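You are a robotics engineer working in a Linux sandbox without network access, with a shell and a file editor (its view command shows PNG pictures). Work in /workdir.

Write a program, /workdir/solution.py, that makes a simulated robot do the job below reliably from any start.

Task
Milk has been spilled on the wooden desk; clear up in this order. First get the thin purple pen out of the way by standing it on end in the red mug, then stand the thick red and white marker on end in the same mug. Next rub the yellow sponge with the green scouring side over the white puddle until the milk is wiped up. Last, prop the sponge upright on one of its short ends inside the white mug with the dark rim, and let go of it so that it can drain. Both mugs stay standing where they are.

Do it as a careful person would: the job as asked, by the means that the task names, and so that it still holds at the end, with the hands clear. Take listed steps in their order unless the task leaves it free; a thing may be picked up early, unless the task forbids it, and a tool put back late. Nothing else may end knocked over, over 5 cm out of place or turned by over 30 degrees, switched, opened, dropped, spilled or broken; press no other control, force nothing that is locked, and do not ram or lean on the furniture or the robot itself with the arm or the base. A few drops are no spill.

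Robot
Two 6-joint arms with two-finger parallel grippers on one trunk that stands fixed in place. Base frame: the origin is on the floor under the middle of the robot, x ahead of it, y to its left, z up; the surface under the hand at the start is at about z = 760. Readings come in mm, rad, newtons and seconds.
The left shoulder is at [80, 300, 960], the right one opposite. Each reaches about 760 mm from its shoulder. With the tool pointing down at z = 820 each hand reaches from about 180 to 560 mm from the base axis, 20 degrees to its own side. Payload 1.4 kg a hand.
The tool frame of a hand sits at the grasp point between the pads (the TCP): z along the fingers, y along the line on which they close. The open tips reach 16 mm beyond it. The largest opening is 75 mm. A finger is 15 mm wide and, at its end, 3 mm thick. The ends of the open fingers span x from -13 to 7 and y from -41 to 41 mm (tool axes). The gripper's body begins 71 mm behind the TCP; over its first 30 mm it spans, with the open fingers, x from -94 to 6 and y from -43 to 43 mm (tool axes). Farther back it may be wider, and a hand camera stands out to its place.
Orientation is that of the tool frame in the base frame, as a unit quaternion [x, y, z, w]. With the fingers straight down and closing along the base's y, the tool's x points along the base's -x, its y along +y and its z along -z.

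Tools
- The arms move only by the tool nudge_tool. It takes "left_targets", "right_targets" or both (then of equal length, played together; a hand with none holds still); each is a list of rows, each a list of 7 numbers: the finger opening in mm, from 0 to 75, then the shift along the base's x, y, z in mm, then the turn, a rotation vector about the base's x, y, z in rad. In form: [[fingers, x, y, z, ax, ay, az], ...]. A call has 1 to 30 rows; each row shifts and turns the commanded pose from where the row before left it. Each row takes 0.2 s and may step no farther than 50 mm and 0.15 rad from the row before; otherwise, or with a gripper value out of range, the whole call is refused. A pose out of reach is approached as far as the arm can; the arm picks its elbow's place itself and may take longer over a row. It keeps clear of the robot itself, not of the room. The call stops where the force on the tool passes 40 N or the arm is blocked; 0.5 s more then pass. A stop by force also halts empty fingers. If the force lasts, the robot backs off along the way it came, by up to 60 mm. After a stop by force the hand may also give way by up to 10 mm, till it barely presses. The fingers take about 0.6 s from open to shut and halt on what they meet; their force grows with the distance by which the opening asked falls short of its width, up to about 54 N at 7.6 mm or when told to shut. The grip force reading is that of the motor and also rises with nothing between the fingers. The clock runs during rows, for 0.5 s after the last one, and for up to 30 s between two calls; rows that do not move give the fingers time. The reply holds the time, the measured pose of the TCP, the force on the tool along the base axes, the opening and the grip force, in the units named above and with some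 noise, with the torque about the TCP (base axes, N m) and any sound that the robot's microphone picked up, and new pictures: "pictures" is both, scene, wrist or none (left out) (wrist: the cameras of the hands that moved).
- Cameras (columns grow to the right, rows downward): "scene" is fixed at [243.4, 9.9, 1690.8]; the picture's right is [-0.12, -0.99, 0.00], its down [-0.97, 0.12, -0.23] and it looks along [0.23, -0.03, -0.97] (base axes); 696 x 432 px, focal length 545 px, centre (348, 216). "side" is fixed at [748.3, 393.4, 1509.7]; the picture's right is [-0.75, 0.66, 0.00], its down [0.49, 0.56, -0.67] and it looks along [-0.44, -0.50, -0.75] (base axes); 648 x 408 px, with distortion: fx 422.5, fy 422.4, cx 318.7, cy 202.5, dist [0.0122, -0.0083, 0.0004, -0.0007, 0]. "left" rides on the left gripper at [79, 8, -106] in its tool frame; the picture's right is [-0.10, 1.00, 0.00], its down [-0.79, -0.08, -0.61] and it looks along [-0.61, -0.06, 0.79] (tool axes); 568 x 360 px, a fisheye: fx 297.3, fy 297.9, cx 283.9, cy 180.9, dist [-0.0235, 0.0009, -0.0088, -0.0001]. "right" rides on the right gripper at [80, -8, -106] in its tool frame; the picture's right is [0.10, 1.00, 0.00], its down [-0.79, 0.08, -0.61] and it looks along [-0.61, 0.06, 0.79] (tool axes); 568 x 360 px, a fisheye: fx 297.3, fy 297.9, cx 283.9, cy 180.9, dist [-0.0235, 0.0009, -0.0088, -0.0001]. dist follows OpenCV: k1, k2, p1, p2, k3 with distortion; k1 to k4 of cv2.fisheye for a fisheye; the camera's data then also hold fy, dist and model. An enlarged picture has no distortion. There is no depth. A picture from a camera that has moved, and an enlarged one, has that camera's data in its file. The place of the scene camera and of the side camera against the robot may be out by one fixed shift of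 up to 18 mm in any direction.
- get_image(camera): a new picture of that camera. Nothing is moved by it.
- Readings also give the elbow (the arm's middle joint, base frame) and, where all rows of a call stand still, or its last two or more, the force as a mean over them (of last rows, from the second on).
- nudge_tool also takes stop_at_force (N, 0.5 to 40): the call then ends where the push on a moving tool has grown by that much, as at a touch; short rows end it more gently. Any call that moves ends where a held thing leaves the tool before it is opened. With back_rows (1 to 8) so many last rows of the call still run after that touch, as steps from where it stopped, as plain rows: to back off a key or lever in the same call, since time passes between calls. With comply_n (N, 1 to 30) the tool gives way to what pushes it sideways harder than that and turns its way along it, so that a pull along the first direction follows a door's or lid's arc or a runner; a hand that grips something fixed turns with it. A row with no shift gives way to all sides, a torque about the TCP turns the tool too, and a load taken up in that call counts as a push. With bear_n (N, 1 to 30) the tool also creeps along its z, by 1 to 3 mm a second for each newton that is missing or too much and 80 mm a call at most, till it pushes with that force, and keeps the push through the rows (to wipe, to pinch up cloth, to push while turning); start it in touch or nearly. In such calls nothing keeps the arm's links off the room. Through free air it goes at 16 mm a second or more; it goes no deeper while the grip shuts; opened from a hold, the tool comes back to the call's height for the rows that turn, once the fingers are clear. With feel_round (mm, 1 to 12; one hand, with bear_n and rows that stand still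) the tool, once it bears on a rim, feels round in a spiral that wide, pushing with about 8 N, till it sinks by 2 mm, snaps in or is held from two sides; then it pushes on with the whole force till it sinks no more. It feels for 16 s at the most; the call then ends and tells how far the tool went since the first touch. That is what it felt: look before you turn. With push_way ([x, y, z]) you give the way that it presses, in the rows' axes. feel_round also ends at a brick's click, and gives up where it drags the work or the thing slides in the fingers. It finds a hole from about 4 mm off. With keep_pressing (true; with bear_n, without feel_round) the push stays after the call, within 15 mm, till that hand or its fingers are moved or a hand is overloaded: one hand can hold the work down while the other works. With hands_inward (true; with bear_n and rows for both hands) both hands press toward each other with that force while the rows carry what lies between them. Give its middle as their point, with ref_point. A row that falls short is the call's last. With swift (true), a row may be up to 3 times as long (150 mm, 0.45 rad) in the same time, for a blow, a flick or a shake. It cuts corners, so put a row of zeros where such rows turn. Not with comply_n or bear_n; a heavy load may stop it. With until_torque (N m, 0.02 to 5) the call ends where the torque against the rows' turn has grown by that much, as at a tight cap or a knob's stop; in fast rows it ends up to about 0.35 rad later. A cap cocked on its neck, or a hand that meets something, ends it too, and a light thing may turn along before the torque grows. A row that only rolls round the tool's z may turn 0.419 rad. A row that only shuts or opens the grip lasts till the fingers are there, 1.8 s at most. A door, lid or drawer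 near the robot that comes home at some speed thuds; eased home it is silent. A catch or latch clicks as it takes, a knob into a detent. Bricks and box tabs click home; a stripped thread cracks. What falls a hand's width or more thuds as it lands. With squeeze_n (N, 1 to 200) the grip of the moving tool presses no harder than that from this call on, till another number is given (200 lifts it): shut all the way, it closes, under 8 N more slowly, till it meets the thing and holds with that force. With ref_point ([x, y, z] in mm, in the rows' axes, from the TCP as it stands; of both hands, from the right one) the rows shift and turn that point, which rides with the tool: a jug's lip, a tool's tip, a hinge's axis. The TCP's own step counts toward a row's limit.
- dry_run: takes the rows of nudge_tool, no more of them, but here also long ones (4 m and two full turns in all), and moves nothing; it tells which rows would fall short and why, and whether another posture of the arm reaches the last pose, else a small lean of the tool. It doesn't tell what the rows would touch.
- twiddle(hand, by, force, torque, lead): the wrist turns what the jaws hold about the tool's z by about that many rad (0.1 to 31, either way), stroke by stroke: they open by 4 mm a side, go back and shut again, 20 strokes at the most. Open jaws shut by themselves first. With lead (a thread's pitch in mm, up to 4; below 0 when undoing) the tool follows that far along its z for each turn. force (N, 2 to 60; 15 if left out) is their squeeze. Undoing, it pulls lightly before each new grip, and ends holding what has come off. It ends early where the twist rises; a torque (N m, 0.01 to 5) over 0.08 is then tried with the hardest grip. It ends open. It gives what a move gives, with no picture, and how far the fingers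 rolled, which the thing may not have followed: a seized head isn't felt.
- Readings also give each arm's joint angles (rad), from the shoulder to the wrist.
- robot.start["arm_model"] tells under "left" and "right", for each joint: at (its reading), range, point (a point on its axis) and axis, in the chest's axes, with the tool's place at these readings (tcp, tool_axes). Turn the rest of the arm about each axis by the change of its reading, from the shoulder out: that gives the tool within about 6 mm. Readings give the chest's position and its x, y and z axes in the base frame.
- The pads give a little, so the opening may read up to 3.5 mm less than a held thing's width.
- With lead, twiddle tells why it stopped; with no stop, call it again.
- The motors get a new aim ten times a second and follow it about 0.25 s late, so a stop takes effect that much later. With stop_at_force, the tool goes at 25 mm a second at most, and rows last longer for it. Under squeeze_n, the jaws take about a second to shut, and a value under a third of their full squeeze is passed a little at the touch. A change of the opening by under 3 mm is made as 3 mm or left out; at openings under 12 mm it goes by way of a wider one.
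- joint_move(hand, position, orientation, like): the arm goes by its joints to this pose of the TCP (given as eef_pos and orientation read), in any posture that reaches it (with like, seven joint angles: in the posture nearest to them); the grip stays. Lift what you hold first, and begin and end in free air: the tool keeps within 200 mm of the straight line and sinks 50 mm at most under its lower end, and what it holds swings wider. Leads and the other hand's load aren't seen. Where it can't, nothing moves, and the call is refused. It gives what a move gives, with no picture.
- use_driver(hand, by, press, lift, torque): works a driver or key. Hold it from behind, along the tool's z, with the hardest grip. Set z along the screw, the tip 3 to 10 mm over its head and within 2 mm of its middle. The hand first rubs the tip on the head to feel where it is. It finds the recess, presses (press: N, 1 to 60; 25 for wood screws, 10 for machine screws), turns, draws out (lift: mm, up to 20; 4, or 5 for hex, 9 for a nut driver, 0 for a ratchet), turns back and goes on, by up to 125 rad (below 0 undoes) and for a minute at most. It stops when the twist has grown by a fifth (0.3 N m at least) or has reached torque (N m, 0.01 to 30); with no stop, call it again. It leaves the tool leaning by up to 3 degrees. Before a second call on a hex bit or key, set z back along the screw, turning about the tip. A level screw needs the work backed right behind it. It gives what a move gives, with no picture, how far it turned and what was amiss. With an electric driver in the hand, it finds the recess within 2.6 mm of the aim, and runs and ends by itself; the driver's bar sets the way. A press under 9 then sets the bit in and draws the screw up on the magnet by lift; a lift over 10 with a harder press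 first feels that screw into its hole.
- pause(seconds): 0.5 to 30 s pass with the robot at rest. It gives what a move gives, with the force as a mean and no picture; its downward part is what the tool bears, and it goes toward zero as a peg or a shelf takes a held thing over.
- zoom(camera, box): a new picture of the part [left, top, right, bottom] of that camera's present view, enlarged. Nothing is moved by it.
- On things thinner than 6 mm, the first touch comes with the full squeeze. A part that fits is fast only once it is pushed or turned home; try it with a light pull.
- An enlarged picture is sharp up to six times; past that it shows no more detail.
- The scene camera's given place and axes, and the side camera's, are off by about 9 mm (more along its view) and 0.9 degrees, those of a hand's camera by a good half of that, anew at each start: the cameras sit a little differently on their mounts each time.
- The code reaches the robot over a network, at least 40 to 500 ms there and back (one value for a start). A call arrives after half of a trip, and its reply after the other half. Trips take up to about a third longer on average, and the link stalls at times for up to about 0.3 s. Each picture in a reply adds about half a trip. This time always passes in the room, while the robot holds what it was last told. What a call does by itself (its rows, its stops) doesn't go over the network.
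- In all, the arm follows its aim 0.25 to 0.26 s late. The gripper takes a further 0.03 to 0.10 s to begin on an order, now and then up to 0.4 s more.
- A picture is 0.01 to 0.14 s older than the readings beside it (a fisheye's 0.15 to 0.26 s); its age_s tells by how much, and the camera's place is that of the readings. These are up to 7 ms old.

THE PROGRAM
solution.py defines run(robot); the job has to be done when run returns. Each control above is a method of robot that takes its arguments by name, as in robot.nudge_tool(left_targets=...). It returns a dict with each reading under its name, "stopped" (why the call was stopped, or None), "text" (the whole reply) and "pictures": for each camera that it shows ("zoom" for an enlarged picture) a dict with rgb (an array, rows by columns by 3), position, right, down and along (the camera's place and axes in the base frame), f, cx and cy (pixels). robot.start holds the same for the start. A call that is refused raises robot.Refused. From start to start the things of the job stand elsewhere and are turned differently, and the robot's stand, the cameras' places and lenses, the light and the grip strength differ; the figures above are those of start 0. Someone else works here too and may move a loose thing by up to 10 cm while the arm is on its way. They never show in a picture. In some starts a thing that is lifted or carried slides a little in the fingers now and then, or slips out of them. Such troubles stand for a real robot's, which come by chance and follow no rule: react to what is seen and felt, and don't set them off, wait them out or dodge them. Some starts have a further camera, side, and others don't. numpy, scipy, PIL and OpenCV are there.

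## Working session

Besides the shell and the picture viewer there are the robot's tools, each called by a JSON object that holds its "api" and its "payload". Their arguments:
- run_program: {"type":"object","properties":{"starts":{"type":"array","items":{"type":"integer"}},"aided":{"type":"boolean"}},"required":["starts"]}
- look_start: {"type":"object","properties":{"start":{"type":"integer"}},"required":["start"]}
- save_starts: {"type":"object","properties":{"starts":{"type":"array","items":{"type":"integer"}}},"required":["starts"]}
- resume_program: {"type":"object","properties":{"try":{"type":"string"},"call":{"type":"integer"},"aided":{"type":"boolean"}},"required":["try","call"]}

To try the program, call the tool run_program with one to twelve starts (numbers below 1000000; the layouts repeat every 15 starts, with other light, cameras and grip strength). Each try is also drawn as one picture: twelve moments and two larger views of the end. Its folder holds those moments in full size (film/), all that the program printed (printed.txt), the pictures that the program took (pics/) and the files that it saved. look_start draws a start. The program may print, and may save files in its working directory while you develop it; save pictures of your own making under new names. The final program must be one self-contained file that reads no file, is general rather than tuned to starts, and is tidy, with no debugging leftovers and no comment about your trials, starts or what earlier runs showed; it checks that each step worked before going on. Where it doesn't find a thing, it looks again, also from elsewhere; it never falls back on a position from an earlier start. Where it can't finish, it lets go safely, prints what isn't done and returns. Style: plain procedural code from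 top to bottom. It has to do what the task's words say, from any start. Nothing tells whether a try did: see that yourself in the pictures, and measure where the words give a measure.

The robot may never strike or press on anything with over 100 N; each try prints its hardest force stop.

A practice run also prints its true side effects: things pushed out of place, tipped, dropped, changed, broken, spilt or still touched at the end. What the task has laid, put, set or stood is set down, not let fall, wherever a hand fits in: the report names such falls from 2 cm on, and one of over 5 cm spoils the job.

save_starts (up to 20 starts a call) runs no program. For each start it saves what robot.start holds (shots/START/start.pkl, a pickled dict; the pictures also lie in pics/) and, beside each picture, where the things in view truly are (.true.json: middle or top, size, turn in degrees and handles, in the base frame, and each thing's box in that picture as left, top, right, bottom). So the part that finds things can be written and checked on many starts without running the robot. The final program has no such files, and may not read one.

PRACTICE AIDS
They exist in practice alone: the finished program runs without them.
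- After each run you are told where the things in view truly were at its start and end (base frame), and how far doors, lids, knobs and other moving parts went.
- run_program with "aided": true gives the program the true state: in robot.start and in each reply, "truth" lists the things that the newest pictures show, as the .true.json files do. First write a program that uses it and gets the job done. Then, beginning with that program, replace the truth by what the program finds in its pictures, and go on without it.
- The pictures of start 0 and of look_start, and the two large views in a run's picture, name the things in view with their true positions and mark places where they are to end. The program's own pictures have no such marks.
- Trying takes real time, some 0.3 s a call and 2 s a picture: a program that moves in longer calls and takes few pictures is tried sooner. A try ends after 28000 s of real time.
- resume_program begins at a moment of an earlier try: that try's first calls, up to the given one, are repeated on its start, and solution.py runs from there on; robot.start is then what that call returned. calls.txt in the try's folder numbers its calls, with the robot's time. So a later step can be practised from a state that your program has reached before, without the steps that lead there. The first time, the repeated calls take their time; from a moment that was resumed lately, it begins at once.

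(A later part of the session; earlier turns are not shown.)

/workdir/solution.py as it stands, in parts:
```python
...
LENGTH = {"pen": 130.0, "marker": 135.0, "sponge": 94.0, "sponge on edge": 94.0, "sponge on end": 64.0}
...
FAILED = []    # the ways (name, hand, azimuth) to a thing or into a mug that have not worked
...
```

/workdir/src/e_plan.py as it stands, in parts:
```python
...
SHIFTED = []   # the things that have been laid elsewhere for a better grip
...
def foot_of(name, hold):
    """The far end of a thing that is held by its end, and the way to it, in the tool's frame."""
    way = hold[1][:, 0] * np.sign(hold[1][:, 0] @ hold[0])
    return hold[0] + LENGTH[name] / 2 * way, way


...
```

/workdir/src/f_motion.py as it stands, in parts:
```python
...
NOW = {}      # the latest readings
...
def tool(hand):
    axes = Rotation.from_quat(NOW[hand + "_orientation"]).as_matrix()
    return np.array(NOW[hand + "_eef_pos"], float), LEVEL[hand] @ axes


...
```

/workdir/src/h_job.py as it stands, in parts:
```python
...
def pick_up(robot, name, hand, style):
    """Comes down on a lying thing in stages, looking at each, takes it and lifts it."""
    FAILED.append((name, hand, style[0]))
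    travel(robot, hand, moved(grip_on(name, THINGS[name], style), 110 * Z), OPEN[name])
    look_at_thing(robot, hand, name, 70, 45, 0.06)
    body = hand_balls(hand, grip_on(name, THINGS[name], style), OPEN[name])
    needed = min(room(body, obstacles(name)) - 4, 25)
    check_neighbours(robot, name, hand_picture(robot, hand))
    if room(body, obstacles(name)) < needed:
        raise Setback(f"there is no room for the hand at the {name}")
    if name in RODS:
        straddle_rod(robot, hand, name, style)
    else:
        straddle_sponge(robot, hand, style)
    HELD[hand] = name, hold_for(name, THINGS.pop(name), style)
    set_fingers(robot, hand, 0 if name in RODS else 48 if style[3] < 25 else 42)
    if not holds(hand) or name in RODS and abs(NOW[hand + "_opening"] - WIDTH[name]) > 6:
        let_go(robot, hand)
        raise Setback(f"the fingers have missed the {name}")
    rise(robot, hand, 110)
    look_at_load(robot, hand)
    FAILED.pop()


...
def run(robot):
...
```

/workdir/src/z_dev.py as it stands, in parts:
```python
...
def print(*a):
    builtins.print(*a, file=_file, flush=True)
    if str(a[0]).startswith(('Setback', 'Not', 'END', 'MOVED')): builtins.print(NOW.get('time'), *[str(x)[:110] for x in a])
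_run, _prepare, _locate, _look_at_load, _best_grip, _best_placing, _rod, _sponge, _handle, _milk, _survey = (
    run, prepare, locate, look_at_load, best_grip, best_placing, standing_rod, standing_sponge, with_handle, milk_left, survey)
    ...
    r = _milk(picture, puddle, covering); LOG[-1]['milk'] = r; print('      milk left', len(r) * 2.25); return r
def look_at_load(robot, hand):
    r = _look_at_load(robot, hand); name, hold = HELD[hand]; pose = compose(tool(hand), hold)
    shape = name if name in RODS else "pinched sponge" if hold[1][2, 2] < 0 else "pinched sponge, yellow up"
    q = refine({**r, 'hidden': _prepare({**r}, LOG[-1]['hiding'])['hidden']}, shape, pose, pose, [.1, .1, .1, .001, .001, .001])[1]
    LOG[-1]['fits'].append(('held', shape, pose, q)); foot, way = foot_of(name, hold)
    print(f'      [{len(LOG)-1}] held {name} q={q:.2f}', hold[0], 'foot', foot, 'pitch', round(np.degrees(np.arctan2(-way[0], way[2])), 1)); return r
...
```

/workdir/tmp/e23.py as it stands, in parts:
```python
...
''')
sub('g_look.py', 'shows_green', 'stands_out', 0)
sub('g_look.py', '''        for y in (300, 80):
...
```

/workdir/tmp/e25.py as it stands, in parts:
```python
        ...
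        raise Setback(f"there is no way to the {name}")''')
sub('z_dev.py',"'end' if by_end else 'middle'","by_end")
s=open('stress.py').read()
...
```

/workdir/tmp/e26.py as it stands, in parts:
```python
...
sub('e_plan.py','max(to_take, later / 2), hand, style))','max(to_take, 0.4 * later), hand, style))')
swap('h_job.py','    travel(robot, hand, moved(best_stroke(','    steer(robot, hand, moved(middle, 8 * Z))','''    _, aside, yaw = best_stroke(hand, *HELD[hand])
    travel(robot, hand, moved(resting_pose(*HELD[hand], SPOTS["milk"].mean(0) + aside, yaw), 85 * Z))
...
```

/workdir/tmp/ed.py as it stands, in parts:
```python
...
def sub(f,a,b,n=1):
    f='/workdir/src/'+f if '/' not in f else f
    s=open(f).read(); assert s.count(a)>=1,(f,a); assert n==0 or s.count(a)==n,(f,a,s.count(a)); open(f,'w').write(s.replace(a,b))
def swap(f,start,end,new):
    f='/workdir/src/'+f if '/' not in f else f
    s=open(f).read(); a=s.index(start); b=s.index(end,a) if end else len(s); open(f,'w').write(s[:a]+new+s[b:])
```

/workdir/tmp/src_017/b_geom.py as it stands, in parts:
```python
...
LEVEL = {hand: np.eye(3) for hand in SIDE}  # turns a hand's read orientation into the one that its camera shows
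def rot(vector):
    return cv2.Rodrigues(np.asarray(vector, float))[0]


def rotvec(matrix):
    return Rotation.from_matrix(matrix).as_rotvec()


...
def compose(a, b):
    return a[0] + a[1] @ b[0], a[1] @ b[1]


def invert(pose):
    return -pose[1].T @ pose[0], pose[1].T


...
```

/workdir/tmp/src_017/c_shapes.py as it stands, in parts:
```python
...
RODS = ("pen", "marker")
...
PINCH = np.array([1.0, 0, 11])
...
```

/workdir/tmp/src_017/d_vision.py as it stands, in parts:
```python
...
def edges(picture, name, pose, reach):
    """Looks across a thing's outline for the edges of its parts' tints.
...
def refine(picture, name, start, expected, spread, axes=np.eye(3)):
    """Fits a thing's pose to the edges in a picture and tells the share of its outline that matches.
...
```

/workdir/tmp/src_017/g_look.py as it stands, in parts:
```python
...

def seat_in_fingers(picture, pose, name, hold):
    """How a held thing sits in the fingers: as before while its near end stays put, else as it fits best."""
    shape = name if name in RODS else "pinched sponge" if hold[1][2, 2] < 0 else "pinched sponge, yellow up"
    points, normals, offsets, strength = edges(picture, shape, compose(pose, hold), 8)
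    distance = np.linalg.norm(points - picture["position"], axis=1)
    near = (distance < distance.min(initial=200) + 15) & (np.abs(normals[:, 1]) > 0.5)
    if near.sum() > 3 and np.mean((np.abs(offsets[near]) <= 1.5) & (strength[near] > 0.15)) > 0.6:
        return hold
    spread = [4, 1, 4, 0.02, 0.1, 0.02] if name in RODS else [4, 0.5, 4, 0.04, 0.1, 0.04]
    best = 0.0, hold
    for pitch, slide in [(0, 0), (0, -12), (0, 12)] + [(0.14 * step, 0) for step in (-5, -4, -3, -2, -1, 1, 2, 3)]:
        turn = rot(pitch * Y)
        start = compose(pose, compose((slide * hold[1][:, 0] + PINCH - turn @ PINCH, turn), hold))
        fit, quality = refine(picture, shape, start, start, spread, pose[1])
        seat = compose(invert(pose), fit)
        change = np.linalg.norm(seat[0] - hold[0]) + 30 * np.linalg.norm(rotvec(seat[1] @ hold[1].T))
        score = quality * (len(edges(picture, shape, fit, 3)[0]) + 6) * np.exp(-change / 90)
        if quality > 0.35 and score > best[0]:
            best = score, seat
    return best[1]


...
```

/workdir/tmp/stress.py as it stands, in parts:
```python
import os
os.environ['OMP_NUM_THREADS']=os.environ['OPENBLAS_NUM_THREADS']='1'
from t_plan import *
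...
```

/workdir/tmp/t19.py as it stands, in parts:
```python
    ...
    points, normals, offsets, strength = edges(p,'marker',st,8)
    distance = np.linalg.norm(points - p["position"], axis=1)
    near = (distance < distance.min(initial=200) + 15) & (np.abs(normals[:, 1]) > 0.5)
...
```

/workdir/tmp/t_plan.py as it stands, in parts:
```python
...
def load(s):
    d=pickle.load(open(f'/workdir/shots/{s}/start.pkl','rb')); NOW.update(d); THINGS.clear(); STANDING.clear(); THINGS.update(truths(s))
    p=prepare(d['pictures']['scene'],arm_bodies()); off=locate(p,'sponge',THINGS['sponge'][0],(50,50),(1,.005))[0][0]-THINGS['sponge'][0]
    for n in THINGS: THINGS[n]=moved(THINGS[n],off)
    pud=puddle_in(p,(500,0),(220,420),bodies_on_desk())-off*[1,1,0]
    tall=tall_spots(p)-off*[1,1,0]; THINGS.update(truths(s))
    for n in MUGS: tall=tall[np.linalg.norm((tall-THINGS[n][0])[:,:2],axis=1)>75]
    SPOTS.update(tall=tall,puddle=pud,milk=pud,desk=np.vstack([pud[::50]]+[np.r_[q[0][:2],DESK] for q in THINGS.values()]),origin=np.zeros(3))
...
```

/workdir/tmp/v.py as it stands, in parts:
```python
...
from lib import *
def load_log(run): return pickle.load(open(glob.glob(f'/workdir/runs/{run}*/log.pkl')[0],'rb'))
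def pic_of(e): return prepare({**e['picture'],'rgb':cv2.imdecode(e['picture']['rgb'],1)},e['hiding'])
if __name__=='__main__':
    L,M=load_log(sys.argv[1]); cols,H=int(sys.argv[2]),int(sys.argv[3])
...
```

View /workdir/tmp/m.png

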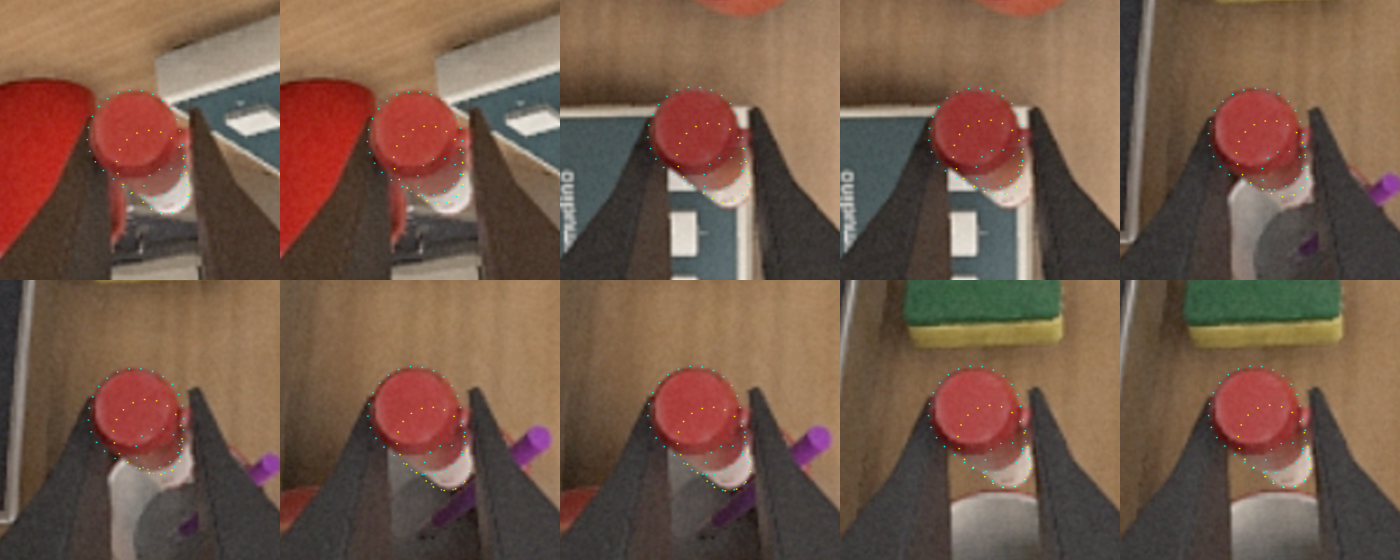

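```bash
cd /workdir/tmp; cat > t20.py <<'E'
import os
os.environ['OMP_NUM_THREADS']=os.environ['OPENBLAS_NUM_THREADS']='1'
from v import *
from multiprocessing import Pool
cv2.setNumThreads(1)
def pitch(name,h):
    f,w=foot_of(name,h); return round(np.degrees(np.arctan2(-w[0],w[2])))
def seat(picture,pose,name,hold,first,V):
    shape=name
    points, normals, offsets, strength = edges(picture, shape, compose(pose, hold), 8)
    distance = np.linalg.norm(points - picture["position"], axis=1)
    near = (distance < distance.min(initial=200) + 15) & (np.abs(normals[:, 1]) > 0.5)
    if not (first and V>0) and near.sum() > 3 and np.mean((np.abs(offsets[near]) <= 1.5) & (strength[near] > 0.15)) > 0.6: return hold
    spread = [4, 1, 4, 0.02, 0.1, 0.02]; best = 0.0, hold
    for p, slide in [(0, 0), (0, -12), (0, 12)] + [(0.14 * step, 0) for step in (-5, -4, -3, -2, -1, 1, 2, 3)]:
        turn = rot(p * Y)
        start = compose(pose, compose((slide * hold[1][:, 0] + PINCH - turn @ PINCH, turn), hold))
        fit, quality = refine(picture, shape, start, start, spread, pose[1])
        s = compose(invert(pose), fit)
        change = np.linalg.norm(s[0] - hold[0]) + 30 * np.linalg.norm(rotvec(s[1] @ hold[1].T))
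        n=(len(edges(picture, shape, fit, 3)[0]) + 6)
        score = (quality * n if V<2 else quality*n**.5) * np.exp(-change / 90)
        if quality > 0.35 and score > best[0]: best = score, s
    return best[1]
def one(run):
    L,M=pickle.load(open(run+'/log.pkl','rb')); out=[]; chains=[]
    for i,e in enumerate(L):
        if 'look_at_load' in e['where'] and e['held']:
            hand,(name,hold)=list(e['held'].items())[0]
            if name not in RODS: continue
            if 'pick_up' in e['where']: chains.append([])
            if chains: chains[-1].append((i,hand,name,hold))
    for ch in chains:
        pics=[]
        for i,hand,name,hold in ch:
            e=L[i]; NOW.update(e['now']); LEVEL.update(e['level']); pics.append((pic_of(e),tool(hand)))
        res=[]
        for V in (0,1,2):
            h=ch[0][3]; r=[]
            for k,(p,pose) in enumerate(pics): h=seat(p,pose,name,h,k==0,V); r.append(pitch(name,h))
            res.append(r)
        free=[pitch(name,seat(p,pose,name,ch[0][3],True,2)) for p,pose in pics]
        R=np.array(res)
        if np.abs(R-np.median(free)).max()>4: out.append(f'{run[8:]} {name} [{ch[0][0]}] nominal {pitch(name,ch[0][3])}\n   free {free}\n'+'\n'.join(f'     V{V} {r}' for V,r in enumerate(res)))
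    return len(chains),out
if __name__=='__main__':
    R=Pool(2).map(one,sorted(glob.glob('../runs/01[247]_start*')),1)
    print(sum(r[0] for r in R),'chains')
    for r in R:
        for o in r[1]: print(o.replace(',',''))
E
time python t20.py
```

```text
72 chains
012_start13 marker [26] nominal 50
   free [50 44 46 44 44 46 44]
     V0 [50 46 46 46 46 46 46]
     V1 [50 46 46 46 46 46 46]
     V2 [50 46 46 46 46 46 46]
012_start6 marker [26] nominal 56
   free [54 54 54 55 54 55 53 61 61]
     V0 [54 54 54 54 54 54 54 62 61]
     V1 [54 54 54 54 54 54 54 62 61]
     V2 [54 54 54 54 54 54 54 62 61]
012_start8 pen [8] nominal 56
   free [55 58 54 59 59 59 54]
     V0 [55 52 52 52 52 52 52]
     V1 [55 52 52 52 52 52 52]
     V2 [55 55 55 55 55 55 55]
012_start9 marker [26] nominal 50
   free [48 43 43 47 41 41 40 46]
     V0 [46 40 40 40 40 40 40 40]
     V1 [46 40 40 40 40 40 40 40]
     V2 [48 40 40 40 40 40 40 40]
014_start17 pen [8] nominal 50
   free [47 49 48 58 58 57 49 49]
     V0 [47 48 48 48 48 48 46 46]
     V1 [47 48 48 48 48 48 46 46]
     V2 [47 48 48 48 48 48 54 54]
014_start22 marker [26] nominal 50
   free [50 49 49 43 43 42 43]
     V0 [50 50 50 50 50 50 50]
     V1 [50 50 50 50 50 50 50]
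     V2 [50 50 50 50 50 50 50]
014_start29 marker [9] nominal 50
   free [50 50 48 50 50 50 50 50 45]
     V0 [50 50 48 48 48 48 48 83 45]
     V1 [50 50 48 48 48 48 48 83 45]
     V2 [50 50 48 48 48 48 48 83 45]
017_start27 marker [26] nominal 50
   free [42 43 38 38 42 41 39 41]
     V0 [50 50 50 50 60 60 60 60]
     V1 [42 42 42 42 42 42 42 42]
     V2 [42 38 38 38 38 38 38 38]
017_start32 pen [8] nominal 50
   free [52 49 48 51 50 50 51 51 51]
     V0 [52 52 52 52 46 46 45 45 45]
     V1 [52 52 52 52 46 46 45 45 45]
     V2 [52 52 52 52 46 46 45 45 45]
017_start38 marker [26] nominal 50
   free [48 47 47 47 47 47 56 58]
     V0 [50 50 50 50 50 50 56 56]
     V1 [48 48 48 48 48 48 57 57]
     V2 [48 48 48 48 48 48 57 57]
real	1m5.009s
user	2m7.781s
sys	0m0.905s
```

```bash
cd /workdir/tmp; cat > e27.py <<'E'
from ed import *
swap('g_look.py','def seat_in_fingers(','    spread = [4, 1, 4,','''def seat_in_fingers(picture, pose, name, hold, seen_before):
    """How a held thing sits in the fingers: as seen before while its near end stays put, else as it fits best."""
    shape = name if name in RODS else "pinched sponge" if hold[1][2, 2] < 0 else "pinched sponge, yellow up"
    points, normals, offsets, strength = edges(picture, shape, compose(pose, hold), 8)
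    distance = np.linalg.norm(points - picture["position"], axis=1)
    near = (distance < distance.min(initial=200) + 15) & (np.abs(normals[:, 1]) > 0.5)
    if seen_before and near.sum() > 3 and np.mean((np.abs(offsets[near]) <= 1.5) & (strength[near] > 0.15)) > 0.6:
        return hold
''')
sub('g_look.py','def look_at_load(robot, hand):','def look_at_load(robot, hand, seen_before=True):')
sub('g_look.py','seat_in_fingers(picture, pose, name, hold)\n','seat_in_fingers(picture, pose, name, hold, seen_before)\n')
sub('h_job.py','''    look_at_load(robot, hand)
    FAILED.pop()''','''    look_at_load(robot, hand, seen_before=False)
    FAILED.pop()''')
sub('z_dev.py','def look_at_load(robot, hand):\n    r = _look_at_load(robot, hand);','def look_at_load(robot, hand, **k):\n    r = _look_at_load(robot, hand, **k);')
E
python e27.py; cat > ../src/z_force.py <<'E'
_options, _bg = grip_options, best_grip
def grip_options(name, pose, purpose):
    for style, cost in _options(name, pose, purpose):
        if abs(style[2]) > .25 and (purpose != 'shift' or style[3] > 66 and style[3] == LENGTH[name] - 24 or style[3] == 12 and name == 'sponge'): yield style, cost
def best_grip(name, purpose):
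    r = _bg(name, purpose)
    return (1.2,) + r[1:] if purpose != 'shift' and name not in SHIFTED and r[0] < 1.2 else r
E
cd ..; cat tmp/build.sh; bash tmp/build.sh; mv src/z_force.py tmp/; tail -12 solution.py
```

```text
cd /workdir; if [ "$1" = final ]; then cat src/[a-y]_*.py > solution.py; else cat src/[a-z]_*.py > solution.py; fi; python -m py_compile solution.py && wc -l solution.py
1583 solution.py
            try: pics[c] = robot.get_image(camera=c)['pictures'][c]
            except robot.Refused: pass
        wrapped.start = {**robot.start, 'pictures': pics}
    try: _run(wrapped)
    finally: pickle.dump((LOG, MOVES), open('log.pkl', 'wb')); print('END')
_options, _bg = grip_options, best_grip
def grip_options(name, pose, purpose):
    for style, cost in _options(name, pose, purpose):
        if abs(style[2]) > .25 and (purpose != 'shift' or style[3] > 66 and style[3] == LENGTH[name] - 24 or style[3] == 12 and name == 'sponge'): yield style, cost
def best_grip(name, purpose):
    r = _bg(name, purpose)
    return (1.2,) + r[1:] if purpose != 'shift' and name not in SHIFTED and r[0] < 1.2 else r
```

{"api": "run_program", "payload": {"starts": [28,46,33,37], "aided": true}}

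```text
start 28: the program ran to its end; ended at 319 s after 247 calls; force stops 0; side effects: none; picture: runs/018_start28/film.png
truly, at the start (base frame, mm): pen middle [540.0, -2.0, 765.0], turned -2.0 degrees; mug middle [561.0, 81.0, 807.0], turned 157.0 degrees; marker pen middle [489.0, 246.0, 769.0], turned 92.0 degrees; sponge middle [590.0, -60.0, 776.0]; enamel mug middle [567.0, -226.0, 800.0], turned -155.0 degrees; dust cloth middle [537.0, -396.0, 761.0], its own corners [[433.0, -496.0, 761.0], [631.0, -500.0, 762.0], [635.0, -302.0, 762.0], [441.0, -297.0, 762.0]], 100% lying open; step six button middle [613.0, 316.0, 800.0], slid to -0.0 (shut 0.0, open 3.0); step seven button middle [613.0, 280.0, 800.0], slid to -0.0 (shut 0.0, open 3.0); step five button middle [613.0, 352.0, 800.0], slid to -0.0 (shut 0.0, open 3.0); step eight button middle [613.0, 244.0, 800.0], slid to -0.0 (shut 0.0, open 3.0); step four button middle [613.0, 388.0, 800.0], slid to -0.0 (shut 0.0, open 3.0); step three button middle [613.0, 424.0, 800.0], slid to -0.0 (shut 0.0, open 3.0); step two button middle [613.0, 460.0, 800.0], slid to -0.0 (shut 0.0, open 3.0); tap tempo button middle [669.0, 370.0, 808.0], slid to -0.0 (shut 0.0, open 3.0); step one button middle [613.0, 496.0, 800.0], slid to -0.0 (shut 0.0, open 3.0); pattern clear button middle [669.0, 420.0, 808.0], slid to -0.0 (shut 0.0, open 3.0)
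truly, at the end (base frame, mm): pen middle [557.0, 72.0, 829.0], turned -2.0 degrees; mug middle [561.0, 81.0, 807.0], turned 157.0 degrees; marker pen middle [579.0, 93.0, 832.0], turned 132.0 degrees; sponge middle [581.0, -221.0, 811.0]; enamel mug middle [567.0, -226.0, 800.0], turned -155.0 degrees; dust cloth middle [537.0, -396.0, 761.0], its own corners [[433.0, -496.0, 761.0], [631.0, -500.0, 762.0], [635.0, -302.0, 762.0], [441.0, -297.0, 762.0]], 100% lying open; step five button middle [613.0, 352.0, 800.0], slid to -0.0 (shut 0.0, open 3.0); step six button middle [613.0, 316.0, 800.0], slid to -0.0 (shut 0.0, open 3.0); step four button middle [613.0, 388.0, 800.0], slid to -0.0 (shut 0.0, open 3.0); step seven button middle [613.0, 280.0, 800.0], slid to -0.0 (shut 0.0, open 3.0); step three button middle [613.0, 424.0, 800.0], slid to -0.0 (shut 0.0, open 3.0); step eight button middle [613.0, 244.0, 800.0], slid to -0.0 (shut 0.0, open 3.0); step two button middle [613.0, 460.0, 800.0], slid to -0.0 (shut 0.0, open 3.0); step one button middle [613.0, 496.0, 800.0], slid to -0.0 (shut 0.0, open 3.0); tap tempo button middle [669.0, 370.0, 808.0], slid to -0.0 (shut 0.0, open 3.0); pattern clear button middle [669.0, 420.0, 808.0], slid to -0.0 (shut 0.0, open 3.0)
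truly, parts that move: step six button slides from 0 (shut) to 3 (open) mm: -0 at the start, -0 to -0 on the way, -0 at the end; step seven button slides from 0 (shut) to 3 (open) mm: -0 at the start, -0 to -0 on the way, -0 at the end; step five button slides from 0 (shut) to 3 (open) mm: -0 at the start, -0 to -0 on the way, -0 at the end; step eight button slides from 0 (shut) to 3 (open) mm: -0 at the start, -0 to -0 on the way, -0 at the end; step four button slides from 0 (shut) to 3 (open) mm: -0 at the start, -0 to -0 on the way, -0 at the end; step three button slides from 0 (shut) to 3 (open) mm: -0 at the start, -0 to -0 on the way, -0 at the end; step two button slides from 0 (shut) to 3 (open) mm: -0 at the start, -0 to -0 on the way, -0 at the end; tap tempo button slides from 0 (shut) to 3 (open) mm: -0 at the start, -0 to -0 on the way, -0 at the end
69.5 Setback: the marker is unseen
315.6 END

start 46: the program ran to its end; ended at 353 s after 275 calls; force stops 0; side effects: none; picture: runs/018_start46/film.png
truly, at the start (base frame, mm): pen middle [508.0, -63.0, 765.0], turned 1.0 degrees; mug middle [548.0, 20.0, 807.0], turned 0.0 degrees; marker pen middle [421.0, 157.0, 769.0], turned -86.0 degrees; sponge middle [556.0, -150.0, 776.0]; enamel mug middle [525.0, -308.0, 800.0], turned 70.0 degrees; step four button middle [563.0, 288.0, 800.0], slid to -0.0 (shut 0.0, open 3.0); step three button middle [563.0, 324.0, 800.0], slid to -0.0 (shut 0.0, open 3.0); step five button middle [563.0, 252.0, 800.0], slid to -0.0 (shut 0.0, open 3.0); step two button middle [563.0, 360.0, 800.0], slid to -0.0 (shut 0.0, open 3.0); step six button middle [563.0, 216.0, 800.0], slid to -0.0 (shut 0.0, open 3.0); step one button middle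 [563.0, 396.0, 800.0], slid to -0.0 (shut 0.0, open 3.0); step seven button middle [563.0, 180.0, 800.0], slid to -0.0 (shut 0.0, open 3.0); pattern clear button middle [619.0, 320.0, 808.0], slid to -0.0 (shut 0.0, open 3.0); tap tempo button middle [619.0, 270.0, 808.0], slid to -0.0 (shut 0.0, open 3.0); step eight button middle [563.0, 144.0, 800.0], slid to -0.0 (shut 0.0, open 3.0); dust cloth middle [487.0, -496.0, 761.0], its own corners [[383.0, -596.0, 761.0], [581.0, -600.0, 762.0], [585.0, -402.0, 762.0], [391.0, -397.0, 762.0]], 100% lying open
truly, at the end (base frame, mm): pen middle [508.0, 18.0, 830.0], turned 16.0 degrees; mug middle [548.0, 20.0, 807.0], turned 0.0 degrees; marker pen middle [533.0, 0.0, 833.0], turned -127.0 degrees; sponge middle [522.0, -321.0, 811.0]; enamel mug middle [528.0, -308.0, 800.0], turned 69.0 degrees; dust cloth middle [487.0, -496.0, 761.0], its own corners [[383.0, -596.0, 761.0], [581.0, -600.0, 762.0], [585.0, -402.0, 762.0], [391.0, -397.0, 762.0]], 100% lying open; step two button middle [563.0, 360.0, 800.0], slid to -0.0 (shut 0.0, open 3.0); step three button middle [563.0, 324.0, 800.0], slid to -0.0 (shut 0.0, open 3.0); step one button middle [563.0, 396.0, 800.0], slid to -0.0 (shut 0.0, open 3.0); step four button middle [563.0, 288.0, 800.0], slid to -0.0 (shut 0.0, open 3.0); step five button middle [563.0, 252.0, 800.0], slid to -0.0 (shut 0.0, open 3.0); step six button middle [563.0, 216.0, 800.0], slid to -0.0 (shut 0.0, open 3.0); step seven button middle [563.0, 180.0, 800.0], slid to -0.0 (shut 0.0, open 3.0); master fader middle [526.0, 580.0, 817.0], slid to -0.0 (shut 0.0, open 110.0); pattern clear button middle [619.0, 320.0, 808.0], slid to -0.0 (shut 0.0, open 3.0); drum machine start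 button middle [619.0, 385.0, 808.0], slid to -0.0 (shut 0.0, open 3.0)
truly, parts that move: step four button slides from 0 (shut) to 3 (open) mm: -0 at the start, -0 to -0 on the way, -0 at the end; step three button slides from 0 (shut) to 3 (open) mm: -0 at the start, -0 to -0 on the way, -0 at the end; step five button slides from 0 (shut) to 3 (open) mm: -0 at the start, -0 to -0 on the way, -0 at the end; step two button slides from 0 (shut) to 3 (open) mm: -0 at the start, -0 to -0 on the way, -0 at the end; step six button slides from 0 (shut) to 3 (open) mm: -0 at the start, -0 to -0 on the way, -0 at the end; step one button slides from 0 (shut) to 3 (open) mm: -0 at the start, -0 to -0 on the way, -0 at the end; step seven button slides from 0 (shut) to 3 (open) mm: -0 at the start, -0 to -0 on the way, -0 at the end; pattern clear button slides from 0 (shut) to 3 (open) mm: -0 at the start, -0 to -0 on the way, -0 at the end
11.0 Setback: the pen is unseen
349.5 END

start 33: the program ran to its end; ended at 283 s after 242 calls; force stops 0; side effects: none; picture: runs/018_start33/film.png
truly, at the start (base frame, mm): pen middle [476.0, 31.0, 765.0], turned 16.0 degrees; mug middle [548.0, 120.0, 807.0], turned 0.0 degrees; marker pen middle [408.0, 232.0, 769.0], turned 35.0 degrees; sponge middle [540.0, -60.0, 776.0]; enamel mug middle [498.0, -202.0, 800.0], turned 120.0 degrees; dust cloth middle [487.0, -396.0, 761.0], its own corners [[383.0, -496.0, 761.0], [581.0, -500.0, 762.0], [585.0, -302.0, 762.0], [391.0, -297.0, 762.0]], 100% lying open; step six button middle [563.0, 316.0, 800.0], slid to -0.0 (shut 0.0, open 3.0); step seven button middle [563.0, 280.0, 800.0], slid to -0.0 (shut 0.0, open 3.0); step five button middle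 [563.0, 352.0, 800.0], slid to -0.0 (shut 0.0, open 3.0); step eight button middle [563.0, 244.0, 800.0], slid to -0.0 (shut 0.0, open 3.0); step four button middle [563.0, 388.0, 800.0], slid to -0.0 (shut 0.0, open 3.0); step three button middle [563.0, 424.0, 800.0], slid to -0.0 (shut 0.0, open 3.0); step two button middle [563.0, 460.0, 800.0], slid to -0.0 (shut 0.0, open 3.0); tap tempo button middle [619.0, 370.0, 808.0], slid to -0.0 (shut 0.0, open 3.0); pattern clear button middle [619.0, 420.0, 808.0], slid to -0.0 (shut 0.0, open 3.0); drum machine middle [625.0, 370.0, 790.0], turned -90.0 degrees
truly, at the end (base frame, mm): pen middle [510.0, 120.0, 829.0], turned -5.0 degrees; mug middle [548.0, 120.0, 807.0], turned 0.0 degrees; marker pen middle [544.0, 117.0, 834.0], turned 103.0 degrees; sponge middle [506.0, -212.0, 811.0]; enamel mug middle [498.0, -201.0, 800.0], turned 120.0 degrees; dust cloth middle [487.0, -396.0, 761.0], its own corners [[383.0, -496.0, 761.0], [581.0, -500.0, 762.0], [585.0, -302.0, 762.0], [391.0, -297.0, 762.0]], 100% lying open; step five button middle [563.0, 352.0, 800.0], slid to -0.0 (shut 0.0, open 3.0); step six button middle [563.0, 316.0, 800.0], slid to -0.0 (shut 0.0, open 3.0); step four button middle [563.0, 388.0, 800.0], slid to -0.0 (shut 0.0, open 3.0); step seven button middle [563.0, 280.0, 800.0], slid to -0.0 (shut 0.0, open 3.0); step three button middle [563.0, 424.0, 800.0], slid to -0.0 (shut 0.0, open 3.0); step eight button middle [563.0, 244.0, 800.0], slid to -0.0 (shut 0.0, open 3.0); step two button middle [563.0, 460.0, 800.0], slid to -0.0 (shut 0.0, open 3.0); step one button middle [563.0, 496.0, 800.0], slid to -0.0 (shut 0.0, open 3.0); tap tempo button middle [619.0, 370.0, 808.0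], slid to -0.0 (shut 0.0, open 3.0); pattern clear button middle [619.0, 420.0, 808.0], slid to -0.0 (shut 0.0, open 3.0)
truly, parts that move: step six button slides from 0 (shut) to 3 (open) mm: -0 at the start, -0 to -0 on the way, -0 at the end; step seven button slides from 0 (shut) to 3 (open) mm: -0 at the start, -0 to -0 on the way, -0 at the end; step five button slides from 0 (shut) to 3 (open) mm: -0 at the start, -0 to -0 on the way, -0 at the end; step eight button slides from 0 (shut) to 3 (open) mm: -0 at the start, -0 to -0 on the way, -0 at the end; step four button slides from 0 (shut) to 3 (open) mm: -0 at the start, -0 to -0 on the way, -0 at the end; step three button slides from 0 (shut) to 3 (open) mm: -0 at the start, -0 to -0 on the way, -0 at the end; step two button slides from 0 (shut) to 3 (open) mm: -0 at the start, -0 to -0 on the way, -0 at the end; tap tempo button slides from 0 (shut) to 3 (open) mm: -0 at the start, -0 to -0 on the way, -0 at the end
10.8 Setback: the pen is unseen
73.0 Setback: the marker is unseen
279.9 END

start 37: the program ran to its end; ended at 323 s after 253 calls; force stops 0; side effects: none; picture: runs/018_start37/film.png
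truly, at the start (base frame, mm): pen middle [495.0, -20.0, 765.0], turned 0.0 degrees; mug middle [514.0, 65.0, 807.0], turned -150.0 degrees; marker pen middle [367.0, 180.0, 769.0], turned 100.0 degrees; sponge middle [540.0, -110.0, 776.0]; enamel mug middle [463.0, -268.0, 800.0], turned -64.0 degrees; step five button middle [563.0, 302.0, 800.0], slid to -0.0 (shut 0.0, open 3.0); step six button middle [563.0, 266.0, 800.0], slid to -0.0 (shut 0.0, open 3.0); step four button middle [563.0, 338.0, 800.0], slid to -0.0 (shut 0.0, open 3.0); step seven button middle [563.0, 230.0, 800.0], slid to -0.0 (shut 0.0, open 3.0); step three button middle [563.0, 374.0, 800.0], slid to -0.0 (shut 0.0, open 3.0); dust cloth middle [487.0, -446.0, 761.0], its own corners [[383.0, -546.0, 761.0], [581.0, -550.0, 762.0], [585.0, -352.0, 762.0], [391.0, -347.0, 762.0]], 100% lying open; step eight button middle [563.0, 194.0, 800.0], slid to -0.0 (shut 0.0, open 3.0); step two button middle [563.0, 410.0, 800.0], slid to -0.0 (shut 0.0, open 3.0); tap tempo button middle [619.0, 320.0, 808.0], slid to -0.0 (shut 0.0, open 3.0); step one button middle [563.0, 446.0, 800.0], slid to -0.0 (shut 0.0, open 3.0); pattern clear button middle [619.0, 370.0, 808.0], slid to -0.0 (shut 0.0, open 3.0)
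truly, at the end (base frame, mm): pen middle [508.0, 72.0, 829.0], turned -4.0 degrees; mug middle [514.0, 65.0, 807.0], turned -150.0 degrees; marker pen middle [526.0, 93.0, 834.0], turned -123.0 degrees; sponge middle [456.0, -253.0, 811.0]; enamel mug middle [463.0, -268.0, 800.0], turned -64.0 degrees; dust cloth middle [487.0, -446.0, 761.0], its own corners [[383.0, -546.0, 761.0], [581.0, -550.0, 762.0], [585.0, -352.0, 762.0], [391.0, -347.0, 762.0]], 100% lying open; step four button middle [563.0, 338.0, 800.0], slid to -0.0 (shut 0.0, open 3.0); step three button middle [563.0, 374.0, 800.0], slid to -0.0 (shut 0.0, open 3.0); step five button middle [563.0, 302.0, 800.0], slid to -0.0 (shut 0.0, open 3.0); step two button middle [563.0, 410.0, 800.0], slid to -0.0 (shut 0.0, open 3.0); step six button middle [563.0, 266.0, 800.0], slid to -0.0 (shut 0.0, open 3.0); step one button middle [563.0, 446.0, 800.0], slid to -0.0 (shut 0.0, open 3.0); step seven button middle [563.0, 230.0, 800.0], slid to -0.0 (shut 0.0, open 3.0); step eight button middle [563.0, 194.0, 800.0], slid to -0.0 (shut 0.0, open 3.0); pattern clear button middle [619.0, 370.0, 808.0], slid to -0.0 (shut 0.0, open 3.0); tap tempo button middle [619.0, 320.0, 808.0], slid to -0.0 (shut 0.0, open 3.0)
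truly, parts that move: step five button slides from 0 (shut) to 3 (open) mm: -0 at the start, -0 to -0 on the way, -0 at the end; step six button slides from 0 (shut) to 3 (open) mm: -0 at the start, -0 to -0 on the way, -0 at the end; step four button slides from 0 (shut) to 3 (open) mm: -0 at the start, -0 to -0 on the way, -0 at the end; step seven button slides from 0 (shut) to 3 (open) mm: -0 at the start, -0 to -0 on the way, -0 at the end; step three button slides from 0 (shut) to 3 (open) mm: -0 at the start, -0 to -0 on the way, -0 at the end; step eight button slides from 0 (shut) to 3 (open) mm: -0 at the start, -0 to -0 on the way, -0 at the end; step two button slides from 0 (shut) to 3 (open) mm: -0 at the start, -0 to -0 on the way, -0 at the end; tap tempo button slides from 0 (shut) to 3 (open) mm: -0 at the start, -0 to -0 on the way, -0 at the end
10.9 Setback: the pen is unseen
21.6 Setback: the pen is moved
90.3 Setback: the marker is moved
320.3 END
```

```bash
cd /workdir/tmp; for s in 28 46 33 37; do echo == $s; grep -h "PLAN\|Setback" ../runs/018_start$s/log.txt | cut -c1-90; done; python p.py 018_start37 5 34 | cut -c1-150;  python v.py 018_start37 3 300 '3,7,11:18'
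```

```text
== 28
PLAN pen stand 0.15 left [-2.1 40.1 17.2] (20, 0) cpu 0.1
PLAN pen shift 1.35 right [-2.1 40.1 17.2] (106.0, 0) cpu 0.0
PLAN marker stand 0.38 left [-88.6  40.1  17.2] (20, 0) cpu 1.7
PLAN marker shift 0.01 left [-88.6  28.6  17.2] (111.0, 0) cpu 0.0
Setback: the marker is unseen
PLAN marker stand 0.38 left [-86.5  40.1  17.2] (20, 0) cpu 2.5
PLAN sponge wipe 0.05 right [ 0.1 40.1 17.2] (45.4, 12.0) cpu 0.1
PLAN sponge shift 0.05 right [ 0.1 28.6 17.2] (12, 12.0) cpu 0.0
PLAN sponge wipe 0.01 right [ 39.7  28.6 -17.2] (43.0, 12.0) cpu 0.4
PLAN sponge stand 0.2 right [ 54.6  40.1 -17.2] (14, 12.0) cpu 0.2
== 46
PLAN pen stand 0.1 right [ 1.2 40.1 17.2] (20, 0) cpu 0.1
PLAN pen shift 0.53 right [ 1.2 28.6 17.2] (106.0, 0) cpu 0.0
Setback: the pen is unseen
PLAN pen stand 0.1 right [ 1.2 40.1 17.2] (20, 0) cpu 0.1
PLAN marker stand 0.31 right [ 93.8  34.4 -17.2] (20, 0) cpu 2.7
PLAN marker shift 0.0 left [273.8  28.6  17.2] (111.0, 0) cpu 0.0
PLAN marker stand 0.31 right [ 90.9  34.4 -17.2] (20, 0) cpu 3.4
PLAN sponge wipe 0.19 right [ 85.6  14.3 -17.2] (40.0, 12.0) cpu 0.1
PLAN sponge shift 0.24 right [ 85.6  14.3 -17.2] (70.0, 12.0) cpu 0.1
PLAN sponge wipe 0.0 right [-3.8 28.6 17.2] (43.0, 12.0) cpu 0.3
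PLAN sponge stand 0.14 right [ 11.8  40.1 -17.2] (14, 12.0) cpu 0.2
== 33
PLAN pen stand 0.04 left [ 15.8  34.4 -17.2] (20, 0) cpu 0.1
PLAN pen shift 0.15 right [15.8 40.1 17.2] (106.0, 0) cpu 0.0
Setback: the pen is unseen
PLAN pen stand 0.04 left [ 15.9  34.4 -17.2] (20, 0) cpu 0.1
PLAN marker stand 0.16 left [34.8 40.1 17.2] (20, 0) cpu 2.2
PLAN marker shift 0.02 left [ 34.8  28.6 -17.2] (111.0, 0) cpu 0.0
Setback: the marker is unseen
PLAN marker stand 0.17 left [35.2 40.1 17.2] (20, 0) cpu 2.0
PLAN sponge wipe 0.07 right [ 0.1 28.6 17.2] (43.0, 12.0) cpu 0.2
PLAN sponge shift 0.03 left [  0.1  28.6 -17.2] (12, 12.0) cpu 0.0
PLAN sponge wipe 0.0 right [27.1 28.6 17.2] (43.0, 12.0) cpu 0.3
PLAN sponge stand 0.02 right [27.6 34.4 17.2] (14, 12.0) cpu 0.1
== 37
PLAN pen stand 0.11 left [ 0.2 40.1 17.2] (20, 0) cpu 0.2
PLAN pen shift 0.18 right [ 0.2 28.6 17.2] (106.0, 0) cpu 0.0
Setback: the pen is unseen
PLAN pen stand 0.11 left [ 0.1 40.1 17.2] (20, 0) cpu 0.2
Setback: the pen is moved
PLAN pen stand 0.11 left [-0.  40.1 17.2] (20, 0) cpu 0.2
PLAN marker stand 0.31 left [-79.9  40.1 -17.2] (20, 0) cpu 3.9
PLAN marker shift 0.0 left [-79.9  28.6  17.2] (111.0, 0) cpu 0.0
Setback: the marker is moved
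PLAN marker stand 0.31 left [-80.4  40.1 -17.2] (20, 0) cpu 3.9
PLAN sponge wipe 0.05 right [-0.1 28.6 17.2] (43.0, 12.0) cpu 0.2
PLAN sponge shift 0.02 right [ -0.1  28.6 -17.2] (12, 12.0) cpu 0.0
PLAN sponge wipe 0.02 right [ 33.2  28.6 -17.2] (43.0, 12.0) cpu 0.4
PLAN sponge stand 0.0 right [ 52.1  34.4 -17.2] (14, 12.0) cpu 0.1
8 t=10.9 r pick_up/travel n=16 [561.2 -30.9 890.7] lag [1.9 -0.9 4.5] Fz 1.4 o 31.5 0.1 Traceback (most recent call last):
  File "/workdir/tmp/p.py", line 15, in <module>
    if 'track' in l: l=l.replace('track',q if len(sys.argv)<5 else '')
                                         ^
NameError: name 'q' is not defined
```

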